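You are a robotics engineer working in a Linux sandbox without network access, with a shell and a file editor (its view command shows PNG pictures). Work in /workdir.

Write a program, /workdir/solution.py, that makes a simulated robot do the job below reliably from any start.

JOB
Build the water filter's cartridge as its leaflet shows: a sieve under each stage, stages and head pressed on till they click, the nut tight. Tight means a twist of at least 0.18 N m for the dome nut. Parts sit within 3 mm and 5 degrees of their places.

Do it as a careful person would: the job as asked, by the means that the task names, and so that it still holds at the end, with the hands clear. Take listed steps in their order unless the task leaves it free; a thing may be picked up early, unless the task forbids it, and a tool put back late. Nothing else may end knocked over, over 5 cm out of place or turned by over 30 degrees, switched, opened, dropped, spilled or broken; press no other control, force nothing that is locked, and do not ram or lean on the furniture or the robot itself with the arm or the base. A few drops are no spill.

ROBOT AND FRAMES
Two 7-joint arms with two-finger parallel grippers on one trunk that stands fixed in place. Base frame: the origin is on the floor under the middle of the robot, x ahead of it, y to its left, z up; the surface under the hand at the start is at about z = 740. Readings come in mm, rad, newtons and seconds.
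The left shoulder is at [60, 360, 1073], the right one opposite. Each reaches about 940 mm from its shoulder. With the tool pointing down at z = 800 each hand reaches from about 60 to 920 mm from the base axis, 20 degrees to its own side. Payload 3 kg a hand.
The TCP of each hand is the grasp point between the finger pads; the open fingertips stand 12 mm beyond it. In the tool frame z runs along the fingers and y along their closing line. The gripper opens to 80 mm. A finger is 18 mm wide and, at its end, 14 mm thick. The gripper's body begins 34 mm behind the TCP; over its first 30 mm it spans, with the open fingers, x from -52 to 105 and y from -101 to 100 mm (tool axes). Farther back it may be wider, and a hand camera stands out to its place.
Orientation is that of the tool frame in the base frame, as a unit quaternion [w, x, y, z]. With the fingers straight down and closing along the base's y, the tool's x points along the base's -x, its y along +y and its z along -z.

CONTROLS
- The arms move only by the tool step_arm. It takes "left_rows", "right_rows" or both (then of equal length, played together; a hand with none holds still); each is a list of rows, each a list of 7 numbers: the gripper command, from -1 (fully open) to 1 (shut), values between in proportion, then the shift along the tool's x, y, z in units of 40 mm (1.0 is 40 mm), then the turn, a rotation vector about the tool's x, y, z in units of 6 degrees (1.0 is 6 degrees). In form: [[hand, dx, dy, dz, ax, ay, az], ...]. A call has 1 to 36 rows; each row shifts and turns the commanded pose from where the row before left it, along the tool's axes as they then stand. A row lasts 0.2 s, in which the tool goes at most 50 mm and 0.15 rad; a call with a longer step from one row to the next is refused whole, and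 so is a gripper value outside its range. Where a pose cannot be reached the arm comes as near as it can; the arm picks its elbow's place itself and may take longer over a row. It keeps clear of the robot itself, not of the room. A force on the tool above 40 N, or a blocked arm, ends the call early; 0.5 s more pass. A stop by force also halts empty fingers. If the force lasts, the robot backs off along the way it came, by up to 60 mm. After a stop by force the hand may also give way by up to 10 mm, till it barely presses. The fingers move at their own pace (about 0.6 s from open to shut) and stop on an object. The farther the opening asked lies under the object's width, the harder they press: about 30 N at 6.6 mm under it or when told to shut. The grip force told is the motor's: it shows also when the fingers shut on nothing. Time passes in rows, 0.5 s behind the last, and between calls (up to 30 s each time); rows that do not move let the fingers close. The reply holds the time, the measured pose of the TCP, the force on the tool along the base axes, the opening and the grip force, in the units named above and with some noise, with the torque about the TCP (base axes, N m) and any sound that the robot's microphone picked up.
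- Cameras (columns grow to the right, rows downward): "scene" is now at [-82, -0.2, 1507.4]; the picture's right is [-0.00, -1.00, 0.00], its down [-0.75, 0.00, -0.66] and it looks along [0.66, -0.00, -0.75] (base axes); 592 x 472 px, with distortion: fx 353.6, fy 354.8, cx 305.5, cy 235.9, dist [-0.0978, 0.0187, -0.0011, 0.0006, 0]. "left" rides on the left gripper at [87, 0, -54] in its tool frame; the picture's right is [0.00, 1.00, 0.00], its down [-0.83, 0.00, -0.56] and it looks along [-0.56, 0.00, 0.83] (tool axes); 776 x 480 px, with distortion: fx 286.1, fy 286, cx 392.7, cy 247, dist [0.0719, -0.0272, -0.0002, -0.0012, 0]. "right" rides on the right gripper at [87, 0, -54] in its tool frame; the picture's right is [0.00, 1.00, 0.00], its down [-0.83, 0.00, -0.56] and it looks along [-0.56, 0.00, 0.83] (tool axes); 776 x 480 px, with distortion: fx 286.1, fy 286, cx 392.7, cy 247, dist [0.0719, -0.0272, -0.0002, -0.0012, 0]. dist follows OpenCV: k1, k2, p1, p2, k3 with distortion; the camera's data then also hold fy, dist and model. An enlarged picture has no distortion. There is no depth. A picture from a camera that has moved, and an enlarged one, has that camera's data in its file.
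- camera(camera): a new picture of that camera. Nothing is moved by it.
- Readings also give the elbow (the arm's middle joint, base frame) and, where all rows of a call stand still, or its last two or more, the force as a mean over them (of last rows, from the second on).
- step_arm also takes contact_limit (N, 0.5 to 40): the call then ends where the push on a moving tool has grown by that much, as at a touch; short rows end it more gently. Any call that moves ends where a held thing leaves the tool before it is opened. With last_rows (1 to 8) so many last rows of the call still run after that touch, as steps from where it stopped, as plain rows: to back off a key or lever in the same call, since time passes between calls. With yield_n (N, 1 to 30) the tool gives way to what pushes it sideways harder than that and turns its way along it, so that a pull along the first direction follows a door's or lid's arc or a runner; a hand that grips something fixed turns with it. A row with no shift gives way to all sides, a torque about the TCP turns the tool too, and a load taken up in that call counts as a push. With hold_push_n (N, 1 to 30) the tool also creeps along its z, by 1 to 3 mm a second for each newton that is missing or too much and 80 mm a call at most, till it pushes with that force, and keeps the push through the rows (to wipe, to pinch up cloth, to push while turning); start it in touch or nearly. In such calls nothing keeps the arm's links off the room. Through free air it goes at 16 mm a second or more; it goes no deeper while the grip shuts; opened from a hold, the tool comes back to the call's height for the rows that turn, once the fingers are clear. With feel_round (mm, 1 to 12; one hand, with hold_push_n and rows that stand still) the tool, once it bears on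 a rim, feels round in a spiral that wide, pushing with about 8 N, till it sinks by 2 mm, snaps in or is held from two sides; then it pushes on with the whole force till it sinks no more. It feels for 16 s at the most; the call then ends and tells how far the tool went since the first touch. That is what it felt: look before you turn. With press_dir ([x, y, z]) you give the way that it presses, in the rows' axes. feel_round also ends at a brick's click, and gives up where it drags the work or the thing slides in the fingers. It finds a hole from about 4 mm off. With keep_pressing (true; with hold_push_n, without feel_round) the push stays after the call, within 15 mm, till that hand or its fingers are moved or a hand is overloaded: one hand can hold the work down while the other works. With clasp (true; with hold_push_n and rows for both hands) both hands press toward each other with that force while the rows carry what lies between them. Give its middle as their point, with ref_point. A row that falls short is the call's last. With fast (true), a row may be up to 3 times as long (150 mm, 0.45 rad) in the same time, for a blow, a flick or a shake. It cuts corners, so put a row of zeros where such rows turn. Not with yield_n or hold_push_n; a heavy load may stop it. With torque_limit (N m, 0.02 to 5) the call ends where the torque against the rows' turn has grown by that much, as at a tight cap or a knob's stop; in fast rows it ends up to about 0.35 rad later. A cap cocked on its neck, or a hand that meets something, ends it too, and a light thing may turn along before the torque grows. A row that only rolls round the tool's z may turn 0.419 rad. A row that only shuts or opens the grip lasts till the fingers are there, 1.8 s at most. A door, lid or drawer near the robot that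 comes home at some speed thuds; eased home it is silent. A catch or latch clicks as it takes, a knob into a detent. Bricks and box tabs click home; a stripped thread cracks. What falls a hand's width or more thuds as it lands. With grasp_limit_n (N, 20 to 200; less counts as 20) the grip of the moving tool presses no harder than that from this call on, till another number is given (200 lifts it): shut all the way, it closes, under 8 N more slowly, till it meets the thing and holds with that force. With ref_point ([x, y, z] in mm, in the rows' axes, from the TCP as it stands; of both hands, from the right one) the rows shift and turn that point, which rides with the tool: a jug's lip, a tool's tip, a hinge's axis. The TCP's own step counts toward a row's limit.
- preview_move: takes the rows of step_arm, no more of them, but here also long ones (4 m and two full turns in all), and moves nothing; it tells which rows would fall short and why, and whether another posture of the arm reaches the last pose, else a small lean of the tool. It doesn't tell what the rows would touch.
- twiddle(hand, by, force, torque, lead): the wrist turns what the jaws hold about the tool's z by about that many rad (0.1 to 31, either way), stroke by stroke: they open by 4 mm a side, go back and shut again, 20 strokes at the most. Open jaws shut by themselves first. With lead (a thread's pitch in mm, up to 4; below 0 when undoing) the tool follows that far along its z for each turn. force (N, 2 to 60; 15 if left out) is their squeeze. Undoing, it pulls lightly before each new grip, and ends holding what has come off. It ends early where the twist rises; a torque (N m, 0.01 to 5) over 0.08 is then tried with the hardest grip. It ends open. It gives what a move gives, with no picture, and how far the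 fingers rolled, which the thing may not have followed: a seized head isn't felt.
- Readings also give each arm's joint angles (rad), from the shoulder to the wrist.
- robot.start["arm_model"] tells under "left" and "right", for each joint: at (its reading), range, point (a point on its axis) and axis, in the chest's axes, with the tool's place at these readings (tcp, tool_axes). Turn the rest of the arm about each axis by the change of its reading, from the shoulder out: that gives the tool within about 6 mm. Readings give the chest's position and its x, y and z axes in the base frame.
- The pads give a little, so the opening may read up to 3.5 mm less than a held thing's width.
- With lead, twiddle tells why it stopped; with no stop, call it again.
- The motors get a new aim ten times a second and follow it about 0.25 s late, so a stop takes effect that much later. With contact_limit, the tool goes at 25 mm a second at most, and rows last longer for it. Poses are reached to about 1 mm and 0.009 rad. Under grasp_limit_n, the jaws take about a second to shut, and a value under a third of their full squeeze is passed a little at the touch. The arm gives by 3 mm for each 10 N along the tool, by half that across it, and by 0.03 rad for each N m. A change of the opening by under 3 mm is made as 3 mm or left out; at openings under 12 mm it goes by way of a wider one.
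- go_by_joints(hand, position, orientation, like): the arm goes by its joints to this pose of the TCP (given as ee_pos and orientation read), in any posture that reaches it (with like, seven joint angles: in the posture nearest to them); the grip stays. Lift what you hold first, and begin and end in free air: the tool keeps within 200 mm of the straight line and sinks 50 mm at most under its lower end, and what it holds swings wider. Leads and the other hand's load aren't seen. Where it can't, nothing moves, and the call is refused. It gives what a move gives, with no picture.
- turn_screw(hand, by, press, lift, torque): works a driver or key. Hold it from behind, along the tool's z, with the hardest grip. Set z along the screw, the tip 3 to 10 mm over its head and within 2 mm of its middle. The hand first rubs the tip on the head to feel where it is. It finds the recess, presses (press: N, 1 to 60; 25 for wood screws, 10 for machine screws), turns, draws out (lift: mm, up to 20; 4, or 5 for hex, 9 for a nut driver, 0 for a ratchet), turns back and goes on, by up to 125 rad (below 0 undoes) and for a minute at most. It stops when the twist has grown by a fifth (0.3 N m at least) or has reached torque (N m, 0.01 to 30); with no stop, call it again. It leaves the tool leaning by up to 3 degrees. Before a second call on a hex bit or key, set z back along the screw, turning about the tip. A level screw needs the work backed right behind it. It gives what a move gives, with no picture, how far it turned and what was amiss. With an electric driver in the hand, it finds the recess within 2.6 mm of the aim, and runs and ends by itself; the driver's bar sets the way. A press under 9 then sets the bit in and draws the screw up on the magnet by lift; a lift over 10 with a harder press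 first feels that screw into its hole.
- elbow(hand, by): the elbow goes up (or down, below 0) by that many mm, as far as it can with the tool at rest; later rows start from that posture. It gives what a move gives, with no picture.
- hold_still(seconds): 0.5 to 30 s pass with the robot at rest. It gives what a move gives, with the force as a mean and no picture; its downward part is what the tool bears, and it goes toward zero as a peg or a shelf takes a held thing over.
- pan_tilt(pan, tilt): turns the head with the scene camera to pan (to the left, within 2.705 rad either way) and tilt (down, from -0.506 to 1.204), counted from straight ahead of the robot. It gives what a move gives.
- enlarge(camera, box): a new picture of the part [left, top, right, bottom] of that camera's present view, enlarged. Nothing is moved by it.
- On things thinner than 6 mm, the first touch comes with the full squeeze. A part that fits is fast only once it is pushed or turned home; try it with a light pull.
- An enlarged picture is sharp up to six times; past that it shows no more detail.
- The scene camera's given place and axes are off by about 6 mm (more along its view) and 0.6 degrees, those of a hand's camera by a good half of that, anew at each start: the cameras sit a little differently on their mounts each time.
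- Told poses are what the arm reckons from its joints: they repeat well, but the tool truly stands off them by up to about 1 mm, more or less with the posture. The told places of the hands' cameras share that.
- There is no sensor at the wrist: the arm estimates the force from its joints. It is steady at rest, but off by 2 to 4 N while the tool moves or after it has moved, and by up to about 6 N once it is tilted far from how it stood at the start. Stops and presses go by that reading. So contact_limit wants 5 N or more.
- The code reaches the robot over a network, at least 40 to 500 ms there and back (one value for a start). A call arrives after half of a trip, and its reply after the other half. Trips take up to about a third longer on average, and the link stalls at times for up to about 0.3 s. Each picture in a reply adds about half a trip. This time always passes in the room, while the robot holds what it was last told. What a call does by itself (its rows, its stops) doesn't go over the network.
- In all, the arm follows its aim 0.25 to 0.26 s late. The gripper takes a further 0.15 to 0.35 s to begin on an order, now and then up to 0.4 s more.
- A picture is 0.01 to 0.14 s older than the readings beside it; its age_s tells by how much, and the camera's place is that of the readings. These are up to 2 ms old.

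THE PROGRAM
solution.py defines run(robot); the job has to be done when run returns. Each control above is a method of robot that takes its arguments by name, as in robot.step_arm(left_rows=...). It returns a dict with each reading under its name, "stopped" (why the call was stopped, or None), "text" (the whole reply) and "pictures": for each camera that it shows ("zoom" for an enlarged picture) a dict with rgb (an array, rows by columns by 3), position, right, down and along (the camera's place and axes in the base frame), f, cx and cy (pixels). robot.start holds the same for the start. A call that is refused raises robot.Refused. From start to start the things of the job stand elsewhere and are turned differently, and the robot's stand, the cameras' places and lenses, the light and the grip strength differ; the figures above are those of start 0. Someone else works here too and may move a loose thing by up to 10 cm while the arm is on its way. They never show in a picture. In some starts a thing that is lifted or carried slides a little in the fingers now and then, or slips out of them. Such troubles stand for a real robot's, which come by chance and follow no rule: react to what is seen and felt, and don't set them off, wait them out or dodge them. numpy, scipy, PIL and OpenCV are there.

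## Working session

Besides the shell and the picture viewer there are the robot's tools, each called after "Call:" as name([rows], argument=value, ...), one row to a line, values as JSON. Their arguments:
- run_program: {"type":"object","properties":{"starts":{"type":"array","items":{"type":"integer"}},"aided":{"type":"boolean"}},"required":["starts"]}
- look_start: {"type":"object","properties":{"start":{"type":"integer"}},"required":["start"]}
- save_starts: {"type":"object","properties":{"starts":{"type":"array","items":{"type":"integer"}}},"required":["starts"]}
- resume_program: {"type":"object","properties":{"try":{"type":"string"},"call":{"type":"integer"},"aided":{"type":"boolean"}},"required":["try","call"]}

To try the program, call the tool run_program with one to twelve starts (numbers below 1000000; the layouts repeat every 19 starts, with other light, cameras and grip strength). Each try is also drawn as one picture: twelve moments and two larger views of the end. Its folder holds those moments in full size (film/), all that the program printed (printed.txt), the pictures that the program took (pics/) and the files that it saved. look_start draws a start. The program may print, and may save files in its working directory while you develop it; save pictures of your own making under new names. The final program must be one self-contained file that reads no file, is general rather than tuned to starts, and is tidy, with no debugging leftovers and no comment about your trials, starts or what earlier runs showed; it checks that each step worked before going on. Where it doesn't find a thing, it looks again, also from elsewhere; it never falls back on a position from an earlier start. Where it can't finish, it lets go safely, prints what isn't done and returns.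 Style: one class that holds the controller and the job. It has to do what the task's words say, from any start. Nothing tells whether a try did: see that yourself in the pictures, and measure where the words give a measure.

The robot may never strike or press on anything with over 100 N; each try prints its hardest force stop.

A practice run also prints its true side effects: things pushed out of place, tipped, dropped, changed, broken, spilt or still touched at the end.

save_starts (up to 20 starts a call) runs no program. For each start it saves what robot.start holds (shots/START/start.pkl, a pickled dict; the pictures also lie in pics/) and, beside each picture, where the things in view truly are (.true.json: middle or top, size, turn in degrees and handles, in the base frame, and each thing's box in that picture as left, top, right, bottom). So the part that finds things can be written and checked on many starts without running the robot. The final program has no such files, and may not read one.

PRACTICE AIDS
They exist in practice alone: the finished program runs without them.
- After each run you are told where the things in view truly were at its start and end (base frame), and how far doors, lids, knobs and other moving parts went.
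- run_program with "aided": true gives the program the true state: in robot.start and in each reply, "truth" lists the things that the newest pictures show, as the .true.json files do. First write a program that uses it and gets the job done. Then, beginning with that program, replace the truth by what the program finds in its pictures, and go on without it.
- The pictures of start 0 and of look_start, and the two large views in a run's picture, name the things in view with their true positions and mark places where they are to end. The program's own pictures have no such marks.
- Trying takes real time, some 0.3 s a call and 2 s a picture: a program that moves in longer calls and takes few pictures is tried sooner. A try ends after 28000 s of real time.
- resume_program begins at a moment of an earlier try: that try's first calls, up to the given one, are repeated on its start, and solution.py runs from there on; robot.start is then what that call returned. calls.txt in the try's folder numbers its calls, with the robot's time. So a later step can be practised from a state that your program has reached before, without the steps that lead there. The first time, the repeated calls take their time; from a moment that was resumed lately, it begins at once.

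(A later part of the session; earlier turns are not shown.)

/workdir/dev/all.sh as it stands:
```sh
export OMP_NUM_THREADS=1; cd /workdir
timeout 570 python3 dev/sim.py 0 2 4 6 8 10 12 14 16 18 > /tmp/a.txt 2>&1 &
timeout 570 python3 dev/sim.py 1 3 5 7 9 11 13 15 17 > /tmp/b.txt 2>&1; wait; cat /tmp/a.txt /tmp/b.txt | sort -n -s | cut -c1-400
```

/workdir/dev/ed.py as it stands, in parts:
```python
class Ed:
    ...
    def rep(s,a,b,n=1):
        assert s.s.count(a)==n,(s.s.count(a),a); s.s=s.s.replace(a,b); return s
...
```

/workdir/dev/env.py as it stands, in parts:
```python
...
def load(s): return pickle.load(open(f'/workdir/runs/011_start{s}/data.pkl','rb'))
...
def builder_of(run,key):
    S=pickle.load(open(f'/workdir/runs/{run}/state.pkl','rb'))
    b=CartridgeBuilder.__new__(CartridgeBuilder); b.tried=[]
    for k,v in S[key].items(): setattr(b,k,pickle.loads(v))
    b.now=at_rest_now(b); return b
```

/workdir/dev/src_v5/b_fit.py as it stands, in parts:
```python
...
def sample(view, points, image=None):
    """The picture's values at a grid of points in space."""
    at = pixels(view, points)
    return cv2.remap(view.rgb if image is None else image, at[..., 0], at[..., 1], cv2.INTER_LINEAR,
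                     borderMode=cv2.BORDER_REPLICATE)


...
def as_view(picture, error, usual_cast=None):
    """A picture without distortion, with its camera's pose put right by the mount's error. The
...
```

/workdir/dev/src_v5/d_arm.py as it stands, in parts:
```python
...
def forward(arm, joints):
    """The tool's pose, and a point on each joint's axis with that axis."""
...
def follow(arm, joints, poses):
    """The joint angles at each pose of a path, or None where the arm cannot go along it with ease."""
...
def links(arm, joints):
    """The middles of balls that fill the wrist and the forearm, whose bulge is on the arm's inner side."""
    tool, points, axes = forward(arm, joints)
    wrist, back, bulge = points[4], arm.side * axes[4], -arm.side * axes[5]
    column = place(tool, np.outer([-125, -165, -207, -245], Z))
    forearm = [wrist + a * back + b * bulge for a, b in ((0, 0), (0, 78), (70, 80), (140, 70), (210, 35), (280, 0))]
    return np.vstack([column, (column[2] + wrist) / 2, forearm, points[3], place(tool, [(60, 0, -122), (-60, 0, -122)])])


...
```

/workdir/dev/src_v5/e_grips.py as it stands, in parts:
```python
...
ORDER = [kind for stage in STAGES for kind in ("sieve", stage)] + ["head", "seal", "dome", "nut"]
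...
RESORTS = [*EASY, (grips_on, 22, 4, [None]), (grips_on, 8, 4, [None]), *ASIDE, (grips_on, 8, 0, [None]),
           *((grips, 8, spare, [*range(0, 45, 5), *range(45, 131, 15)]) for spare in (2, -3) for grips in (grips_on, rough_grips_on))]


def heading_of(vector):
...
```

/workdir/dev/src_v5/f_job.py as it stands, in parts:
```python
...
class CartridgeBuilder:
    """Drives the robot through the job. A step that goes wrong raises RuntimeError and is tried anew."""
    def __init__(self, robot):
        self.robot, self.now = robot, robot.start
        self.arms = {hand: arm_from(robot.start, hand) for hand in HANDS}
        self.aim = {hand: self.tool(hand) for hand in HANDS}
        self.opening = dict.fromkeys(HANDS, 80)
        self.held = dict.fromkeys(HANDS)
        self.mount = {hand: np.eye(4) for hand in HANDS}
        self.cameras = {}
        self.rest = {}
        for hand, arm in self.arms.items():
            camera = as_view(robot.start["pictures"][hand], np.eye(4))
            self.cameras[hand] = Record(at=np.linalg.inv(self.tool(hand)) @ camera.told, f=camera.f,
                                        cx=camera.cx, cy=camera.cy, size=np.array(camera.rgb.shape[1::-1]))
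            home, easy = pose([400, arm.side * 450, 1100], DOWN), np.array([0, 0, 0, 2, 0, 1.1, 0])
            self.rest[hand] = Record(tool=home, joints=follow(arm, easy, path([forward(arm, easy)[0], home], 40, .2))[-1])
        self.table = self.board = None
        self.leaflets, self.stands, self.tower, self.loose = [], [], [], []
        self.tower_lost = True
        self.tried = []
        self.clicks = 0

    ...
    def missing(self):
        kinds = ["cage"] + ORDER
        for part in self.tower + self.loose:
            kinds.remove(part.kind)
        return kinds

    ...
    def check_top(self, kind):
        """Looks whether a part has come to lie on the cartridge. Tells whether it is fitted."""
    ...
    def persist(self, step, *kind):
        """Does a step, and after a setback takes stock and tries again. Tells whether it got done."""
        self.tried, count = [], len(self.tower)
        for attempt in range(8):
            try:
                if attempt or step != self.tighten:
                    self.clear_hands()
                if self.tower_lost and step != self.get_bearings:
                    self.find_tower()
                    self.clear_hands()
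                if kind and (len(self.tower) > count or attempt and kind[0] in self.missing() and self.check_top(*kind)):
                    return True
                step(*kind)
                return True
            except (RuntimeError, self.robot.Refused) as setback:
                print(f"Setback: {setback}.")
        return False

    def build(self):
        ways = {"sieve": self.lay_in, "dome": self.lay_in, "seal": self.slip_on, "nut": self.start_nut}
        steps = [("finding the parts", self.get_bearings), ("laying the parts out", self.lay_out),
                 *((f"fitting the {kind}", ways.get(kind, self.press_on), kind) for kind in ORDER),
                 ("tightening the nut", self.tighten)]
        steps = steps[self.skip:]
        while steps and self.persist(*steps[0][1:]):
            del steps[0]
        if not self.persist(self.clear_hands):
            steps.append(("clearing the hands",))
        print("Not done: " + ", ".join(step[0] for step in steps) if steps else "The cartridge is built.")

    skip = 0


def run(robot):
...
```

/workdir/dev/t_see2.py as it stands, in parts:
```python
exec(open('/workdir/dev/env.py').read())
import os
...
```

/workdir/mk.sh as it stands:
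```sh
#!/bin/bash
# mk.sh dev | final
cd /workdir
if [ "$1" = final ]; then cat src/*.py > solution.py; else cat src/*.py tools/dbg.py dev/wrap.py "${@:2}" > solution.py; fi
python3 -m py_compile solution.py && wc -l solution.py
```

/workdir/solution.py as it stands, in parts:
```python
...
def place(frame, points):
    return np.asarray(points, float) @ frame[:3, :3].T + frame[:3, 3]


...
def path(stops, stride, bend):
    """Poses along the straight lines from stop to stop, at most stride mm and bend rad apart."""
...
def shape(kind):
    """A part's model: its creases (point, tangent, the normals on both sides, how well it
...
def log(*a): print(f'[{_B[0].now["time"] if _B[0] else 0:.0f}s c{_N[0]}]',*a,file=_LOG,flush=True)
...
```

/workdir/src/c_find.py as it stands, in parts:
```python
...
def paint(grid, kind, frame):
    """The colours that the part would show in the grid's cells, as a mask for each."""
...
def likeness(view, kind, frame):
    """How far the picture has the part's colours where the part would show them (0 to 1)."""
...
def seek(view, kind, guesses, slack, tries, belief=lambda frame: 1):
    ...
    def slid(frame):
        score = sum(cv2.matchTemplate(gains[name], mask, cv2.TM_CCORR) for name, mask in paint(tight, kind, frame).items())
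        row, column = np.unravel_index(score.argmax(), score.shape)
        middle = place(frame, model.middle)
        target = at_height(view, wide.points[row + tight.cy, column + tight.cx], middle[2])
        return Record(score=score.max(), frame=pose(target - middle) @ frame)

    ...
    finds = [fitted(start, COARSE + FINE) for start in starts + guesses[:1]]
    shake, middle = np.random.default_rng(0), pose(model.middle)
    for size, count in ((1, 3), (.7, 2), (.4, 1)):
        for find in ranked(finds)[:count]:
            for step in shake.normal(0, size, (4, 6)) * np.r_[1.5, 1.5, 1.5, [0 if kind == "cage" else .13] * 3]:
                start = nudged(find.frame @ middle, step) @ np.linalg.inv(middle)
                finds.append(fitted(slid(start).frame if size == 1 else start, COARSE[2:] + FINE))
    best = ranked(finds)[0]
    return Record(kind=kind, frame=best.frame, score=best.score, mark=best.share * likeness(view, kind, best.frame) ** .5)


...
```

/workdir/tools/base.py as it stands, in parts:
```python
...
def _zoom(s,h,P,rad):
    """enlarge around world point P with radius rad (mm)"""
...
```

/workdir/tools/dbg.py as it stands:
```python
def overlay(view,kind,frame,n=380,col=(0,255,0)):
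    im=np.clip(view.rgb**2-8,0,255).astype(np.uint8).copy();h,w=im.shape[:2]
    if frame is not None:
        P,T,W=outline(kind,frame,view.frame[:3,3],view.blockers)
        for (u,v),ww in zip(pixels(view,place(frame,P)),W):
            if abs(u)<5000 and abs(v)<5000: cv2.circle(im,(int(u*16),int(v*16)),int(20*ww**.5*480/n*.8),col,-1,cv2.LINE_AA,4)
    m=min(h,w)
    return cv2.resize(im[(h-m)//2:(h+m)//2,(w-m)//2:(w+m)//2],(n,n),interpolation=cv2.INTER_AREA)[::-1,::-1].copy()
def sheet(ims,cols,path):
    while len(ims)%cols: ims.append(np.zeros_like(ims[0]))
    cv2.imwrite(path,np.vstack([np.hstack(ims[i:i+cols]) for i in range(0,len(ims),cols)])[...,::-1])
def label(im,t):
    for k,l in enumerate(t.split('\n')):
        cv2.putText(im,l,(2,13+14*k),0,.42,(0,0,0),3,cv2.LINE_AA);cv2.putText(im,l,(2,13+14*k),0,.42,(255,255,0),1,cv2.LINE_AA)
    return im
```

```bash
cd /workdir; cat dev/resume.py; grep -n "skip" dev/*.py | cut -c1-160; awk 'length>120{print FILENAME": "FNR": "length}' src/*.py
```

```text
# resume.py RUNDIR [call]  -> writes /tmp/res.py for ./mk.sh dev /tmp/res.py
import sys,pickle,base64,zlib
S=pickle.load(open(f'/workdir/runs/{sys.argv[1]}/state.pkl','rb'))
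print({k:len(pickle.loads(v['tower'])) for k,v in S.items()})
if len(sys.argv)>2:
    n=int(sys.argv[2]); blob=base64.b85encode(zlib.compress(pickle.dumps(S[n])))
    open('/tmp/res.py','w').write(f'''
import base64,zlib
def _restore(robot):
    b=CartridgeBuilder.__new__(CartridgeBuilder); b.robot,b.now=robot,robot.start; _N[0]={n}
    b.tried=[]; b.tower_lost=False; b.skip=10; b.stands=[]
    for k,v in _pickle.loads(zlib.decompress(base64.b85decode({blob!r}))).items(): setattr(b,k,_pickle.loads(v))
    for c in b.cameras.values(): c.cast=getattr(c,'cast',np.array([.27,-.04,5.08]))
    b.skip=len(b.tower)+1; _B[0]=b; _K[0]=b.skip
    return b
def _run(robot): _restore(robot).build()
''')
dev/resume.py:11:    b.tried=[]; b.tower_lost=False; b.skip=10; b.stands=[]
dev/resume.py:14:    b.skip=len(b.tower)+1; _B[0]=b; _K[0]=b.skip
dev/wrap.py:64:    _STATE[_N[0]]={k:_pickle.dumps(v) for k,v in {**vars(s),'skip':_K[0]}.items() if k not in('robot','now','tried')}
src/c_find.py: 125: 123
src/c_find.py: 152: 122
src/d_arm.py: 56: 121
src/e_grips.py: 87: 134
src/f_job.py: 22: 122
src/f_job.py: 875: 121
```

```bash
cd /workdir && python3 - <<'E'
exec(open('/workdir/dev/ed.py').read())
with Ed('src/c_find.py') as e:
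    e.rep('''        score = sum(cv2.matchTemplate(gains[name], mask, cv2.TM_CCORR) for name, mask in paint(tight, kind, frame).items())
''','''        masks = paint(tight, kind, frame)
        score = sum(cv2.matchTemplate(gains[name], mask, cv2.TM_CCORR) for name, mask in masks.items())
''')
    e.rep('''    return Record(kind=kind, frame=best.frame, score=best.score, mark=best.share * likeness(view, kind, best.frame) ** .5)
''','''    mark = best.share * likeness(view, kind, best.frame) ** .5
    return Record(kind=kind, frame=best.frame, score=best.score, mark=mark)
''')
with Ed('src/d_arm.py') as e:
    e.rep('''    return np.vstack([column, (column[2] + wrist) / 2, forearm, points[3], place(tool, [(60, 0, -122), (-60, 0, -122)])])
''','''    flange = place(tool, [(60, 0, -122), (-60, 0, -122)])
    return np.vstack([column, (column[2] + wrist) / 2, forearm, points[3], flange])
''')
with Ed('src/e_grips.py') as e:
    e.rep('''           *((grips, 8, spare, [*range(0, 45, 5), *range(45, 131, 15)]) for spare in (2, -3) for grips in (grips_on, rough_grips_on))]
''','''           *((grips, 8, spare, [*range(0, 45, 5), *range(45, 131, 15)])
             for spare in (2, -3) for grips in (grips_on, rough_grips_on))]
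''')
with Ed('src/f_job.py') as e:
    e.rep('''            self.rest[hand] = Record(tool=home, joints=follow(arm, easy, path([forward(arm, easy)[0], home], 40, .2))[-1])
''','''            track = follow(arm, easy, path([forward(arm, easy)[0], home], 40, .2))
            self.rest[hand] = Record(tool=home, joints=track[-1])
''')
    e.rep('''                if kind and (len(self.tower) > count or attempt and kind[0] in self.missing() and self.check_top(*kind)):
                    return True
''','''                if kind and len(self.tower) > count:
                    return True
                if kind and attempt and kind[0] in self.missing() and self.check_top(*kind):
                    return True
''')
    e.rep('''    def build(self):
        ways = {"sieve": self.lay_in, "dome": self.lay_in, "seal": self.slip_on, "nut": self.start_nut}
        steps = [("finding the parts", self.get_bearings), ("laying the parts out", self.lay_out),
                 *((f"fitting the {kind}", ways.get(kind, self.press_on), kind) for kind in ORDER),
                 ("tightening the nut", self.tighten)]
        steps = steps[self.skip:]
''','''    def steps(self):
        """The steps in their order: the name, the method and the part of each."""
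        ways = {"sieve": self.lay_in, "dome": self.lay_in, "seal": self.slip_on, "nut": self.start_nut}
        return [("finding the parts", self.get_bearings), ("laying the parts out", self.lay_out),
                *((f"fitting the {kind}", ways.get(kind, self.press_on), kind) for kind in ORDER),
                ("tightening the nut", self.tighten)]

    def build(self):
        steps = self.steps()
''')
    e.rep('''
    skip = 0
''','')
s=open('dev/resume.py').read().replace("b.skip=len(b.tower)+1; _B[0]=b;","b.skip=len(b.tower)+1; _all=CartridgeBuilder.steps; CartridgeBuilder.steps=lambda s,n=b.skip:_all(s)[n:]; _B[0]=b;")
open('dev/resume.py','w').write(s)
E
tail -22 src/f_job.py; ./mk.sh final; python3 -m pyflakes solution.py 2>&1 | head
cat > /tmp/t4.py <<'E'
import cv2,numpy as np
ims=[]
for n in range(19):
    im=cv2.imread(f'/workdir/shots/{n}/pics/000_scene.png'); h,w=im.shape[:2]
    ims.append(cv2.resize(im[40:200,90:520],(645,240),interpolation=cv2.INTER_CUBIC))
ims+=[0*ims[0]]*2
cv2.imwrite('/tmp/a.png',np.vstack([np.hstack(ims[i:i+3]) for i in range(0,21,3)]))
E
python3 /tmp/t4.py
```

```text
            except (RuntimeError, self.robot.Refused) as setback:
                print(f"Setback: {setback}.")
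        return False

    def steps(self):
        """The steps in their order: the name, the method and the part of each."""
        ways = {"sieve": self.lay_in, "dome": self.lay_in, "seal": self.slip_on, "nut": self.start_nut}
        return [("finding the parts", self.get_bearings), ("laying the parts out", self.lay_out),
                *((f"fitting the {kind}", ways.get(kind, self.press_on), kind) for kind in ORDER),
                ("tightening the nut", self.tighten)]

    def build(self):
        steps = self.steps()
        while steps and self.persist(*steps[0][1:]):
            del steps[0]
        if not self.persist(self.clear_hands):
            steps.append(("clearing the hands",))
        print("Not done: " + ", ".join(step[0] for step in steps) if steps else "The cartridge is built.")


def run(robot):
    CartridgeBuilder(robot).build()
1743 solution.py
python3.13: No module named pyflakes
```

View /tmp/a.png

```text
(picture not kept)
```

```bash
cd /workdir && bash dev/all.sh | cut -c1-200
```

```text
0 27s rows 2145 gbj 7 head:r w10 o32 lean85 sl28 tilt20 2s | OK
1 15s rows 2074 gbj 6 nut:r w4 o26 lean0 sl0 tilt0 0s | OK
2 30s rows 2152 gbj 7 nut:r w38 o46 lean40 sl40 tilt120 1s | lies | nut:r w40 o48 lean50 sl50 tilt40 10s | OK
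3 20s rows 2191 gbj 8 *sieve:l w11 o33 lean0 sl0 tilt0 0s | *head:r w10 o32 lean-85 sl28 tilt30 3s | OK
4 24s rows 2186 gbj 10 *head:r w10 o32 lean-75 sl39 tilt20 3s | nut:l w42 o50 lean-30 sl30 tilt40 5s | OK
5 13s rows 1978 gbj 8 OK
6 21s rows 2116 gbj 5 *sieve:l w11 o19 lean0 sl0 tilt0 0s | *dome:r w58 o80 lean0 sl0 tilt0 0s | OK
7 12s rows 1998 gbj 5 OK
8 20s rows 2107 gbj 5 *zeolite:l w58 o80 lean-5 sl5 tilt0 0s | OK
9 19s rows 2177 gbj 8 *sieve:l w11 o33 lean0 sl0 tilt0 0s | *nut:r w4 o26 lean10 sl10 tilt0 0s | OK
10 26s rows 2134 gbj 7 nut:r w42 o50 lean-75 sl49 tilt40 3s | OK
11 19s rows 2154 gbj 8 *dome:r w58 o80 lean-5 sl5 tilt0 0s | nut:r w4 o12 lean0 sl17 tilt0 sp- 1s | OK
12 15s rows 2022 gbj 5 OK
13 26s rows 2248 gbj 7 *zeolite:r w58 o80 lean-10 sl10 tilt0 0s | *head:r w10 o32 lean-70 sl45 tilt20 2s | sand:l w58 o80 lean-35 sl56 tiltNone 0s | OK
14 24s rows 2142 gbj 10 *head:r w10 o32 lean-65 sl36 tilt10 3s | *nut:r w4 o26 lean0 sl0 tilt0 0s | carbon:l w58 o80 lean-35 sl55 tiltNone 0s | OK
15 14s rows 2034 gbj 5 OK
16 15s rows 2048 gbj 5 *nut:r w42 o50 lean15 sl15 tilt0 0s | OK
17 38s rows 2427 gbj 7 [Setback: there is no clear way for the left arm.] | *sieve:l w11 o33 lean0 sl16 tilt0 0s | *head:l w10 o32 lean-60 sl52 tilt10 3s | nut:r w41 o49 lean30 sl30 tilt90 1s | lies |
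18 28s rows 2275 gbj 8 *carbon:l w58 o80 lean75 sl22 tilt20 3s | *head:r w10 o18 lean-80 sl33 tilt30 3s | *nut:r w4 o26 lean0 sl0 tilt0 0s | OK
```

```bash
cd /workdir && grep "^17" /tmp/b.txt; grep -n -B12 -A8 "no clear way" runs/026_start93/log.txt | grep -v "seek#" | cut -c1-190; cat > /tmp/t4.py <<'E'
exec(open('/workdir/dev/env.py').read())
import os
got={}
for run in sorted(os.listdir('/workdir/runs'))[::-1]:
    n=int(run.split('start')[1])%19
    if run[:3] not in('025','026') or n in got: continue
    S=pickle.load(open(f'/workdir/runs/{run}/state.pkl','rb')); b=builder_of(run,sorted(S)[0])
    fs=sorted(glob.glob(f'/workdir/runs/{run}/pics/*_zoom.json'),key=lambda f:int(os.path.basename(f).split('_')[0]))
    f=[f for f in fs if json.load(open(f))['f']<400][5]
    p=json.load(open(f)); p['rgb']=cv2.imread(f.replace('.json','.png'))[...,::-1]
    v=as_view(p,b.mount['right'])
    z,y=np.mgrid[215:0:-1.,220:-220:-1.]
    pts=place(b.leaflets[1][1],np.stack([0*y,y,z],-1))
    im=(sample(v,pts)**2-8)[...,::-1]; im=im/np.median(im.reshape(-1,3),0)*215; g=im.mean(2,keepdims=True); im=(g+(im-g)*2).clip(0,255)
    got[n]=label(np.ascontiguousarray(im.astype(np.uint8)),str(n))
ims=[got[k] for k in sorted(got)]; ims+=[0*ims[0]]*(-len(ims)%4)
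cv2.imwrite('/tmp/a.png',np.vstack([np.hstack(ims[i:i+4]) for i in range(0,len(ims),4)]))
E
python3 /tmp/t4.py
```

```text
17 38s rows 2427 gbj 7 [Setback: there is no clear way for the left arm.] | *sieve:l w11 o33 lean0 sl16 tilt0 0s | *head:l w10 o32 lean-60 sl52 tilt10 3s | nut:r w41 o49 lean30 sl30 tilt90 1s | lies | nut:l w41 o49 lean-30 sl30 tilt40 10s | OK
73-[212s c82] survey
74-[216s c83]     step l 8  [ 599.3  191.9 1149.6] F [-0.2 -1.7  0.2] Mz -0.07 -0.04 w 79.9 0  
75-[219s c84]     step r 6  [ 599.9 -288.9 1150.8] F [-2.1  1.4 -1.3] Mz -0.16 0.04 w 79.9 0  
81-[240s c92]     step l 8  [ 399.1  450.4 1099.9] F [ 0.1 -0.6 -0.2] Mz 0.05 -0.07 w 79.9 0  
82-[243s c93]     step r 6  [ 400.4 -450.7 1100.2] F [0.5 0.1 0. ] Mz 0.04 -0.09 w 79.9 0  
83-[243s c93] pick sieve
84-[243s c93]  plan sieve ('left', 'w', 11.0, 'open', 33, 'lean', 0, 'slope', 16, 'heading', 33, 'tilt', 0, 'spare', 0) 0.1s
85:[243s c93] !! pick there is no clear way for the left arm
86-[243s c93] lay_out
87-[243s c95] survey
88-[251s c96]     step l 8  [ 598.7  191.5 1148.6] F [-0.7 -0.9 -0.5] Mz 0.06 -0.11 w 79.9 0  
89-[254s c97]     step r 6  [ 599.3 -288.8 1150.5] F [-0.9  1.9 -0.9] Mz 0.16 -0.04 w 79.9 0  
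```

View /tmp/a.png

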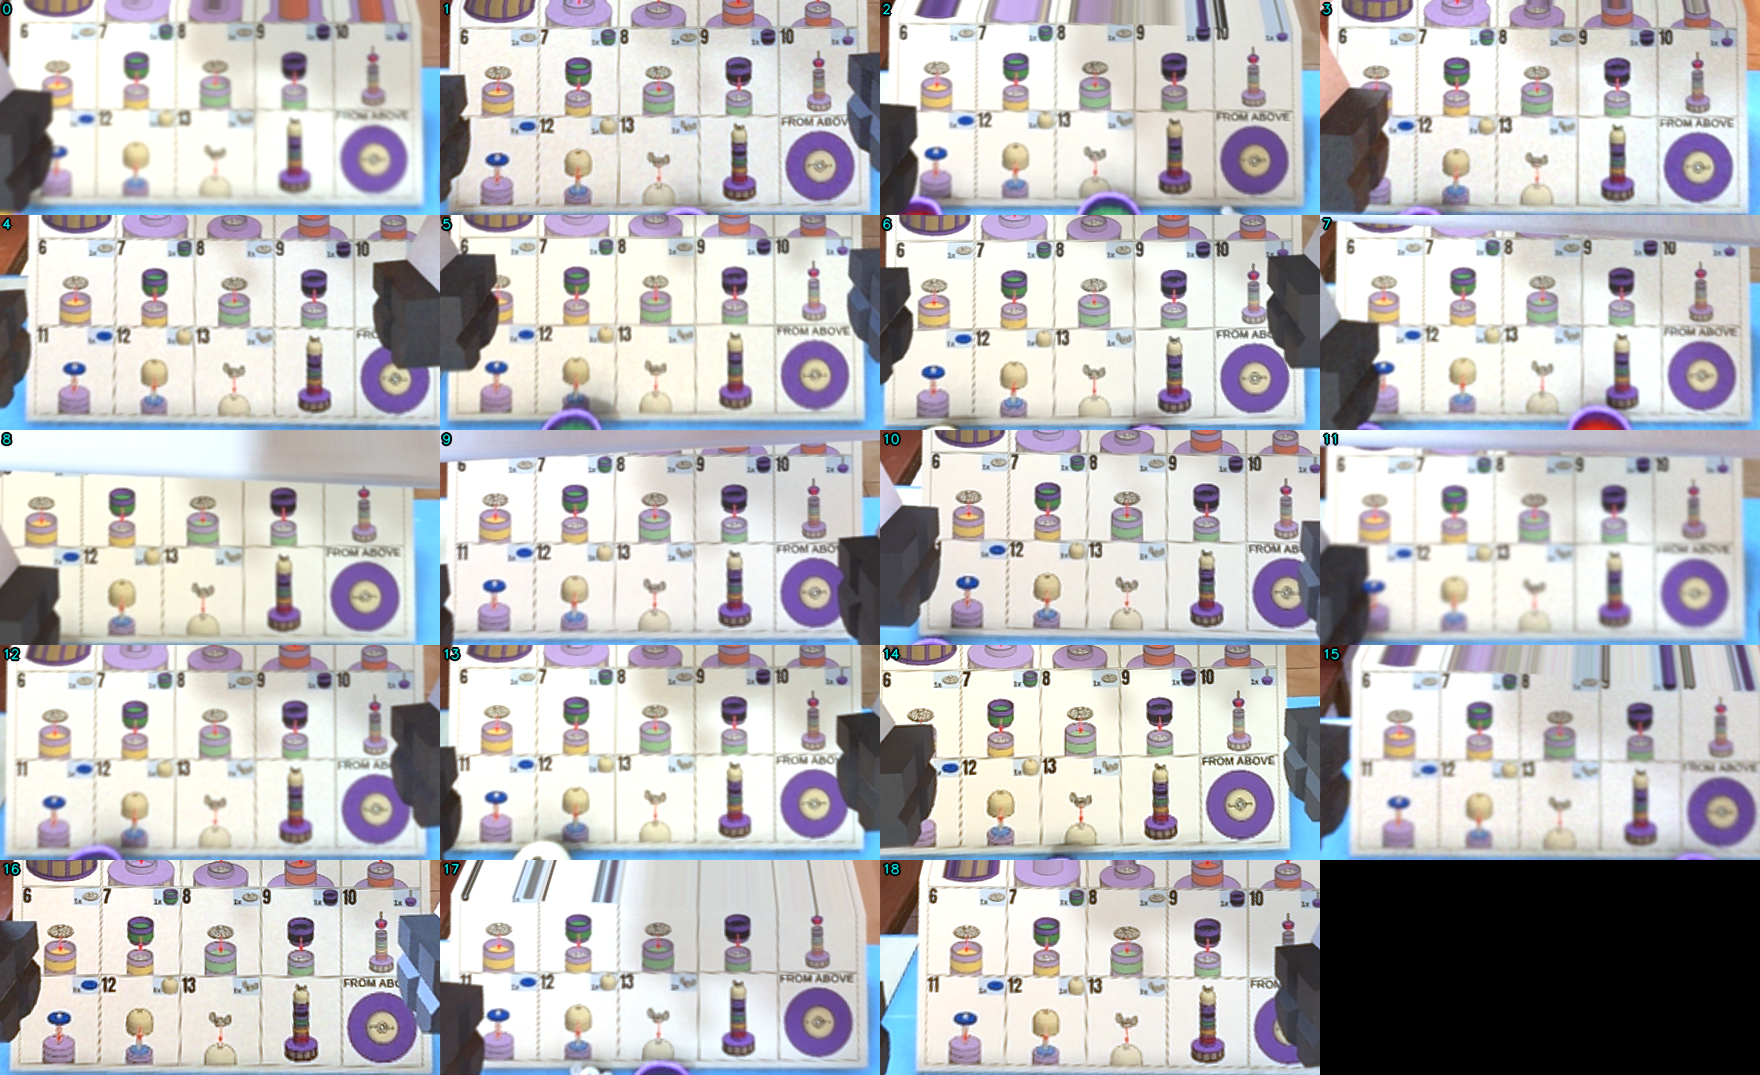

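```bash
cd /workdir && ./mk.sh final && grep -c "log(\|pickle\|skip\|open(" solution.py; cp -r src dev/src_v6; cp solution.py dev/final_v6.py
```

```text
1743 solution.py
2
```

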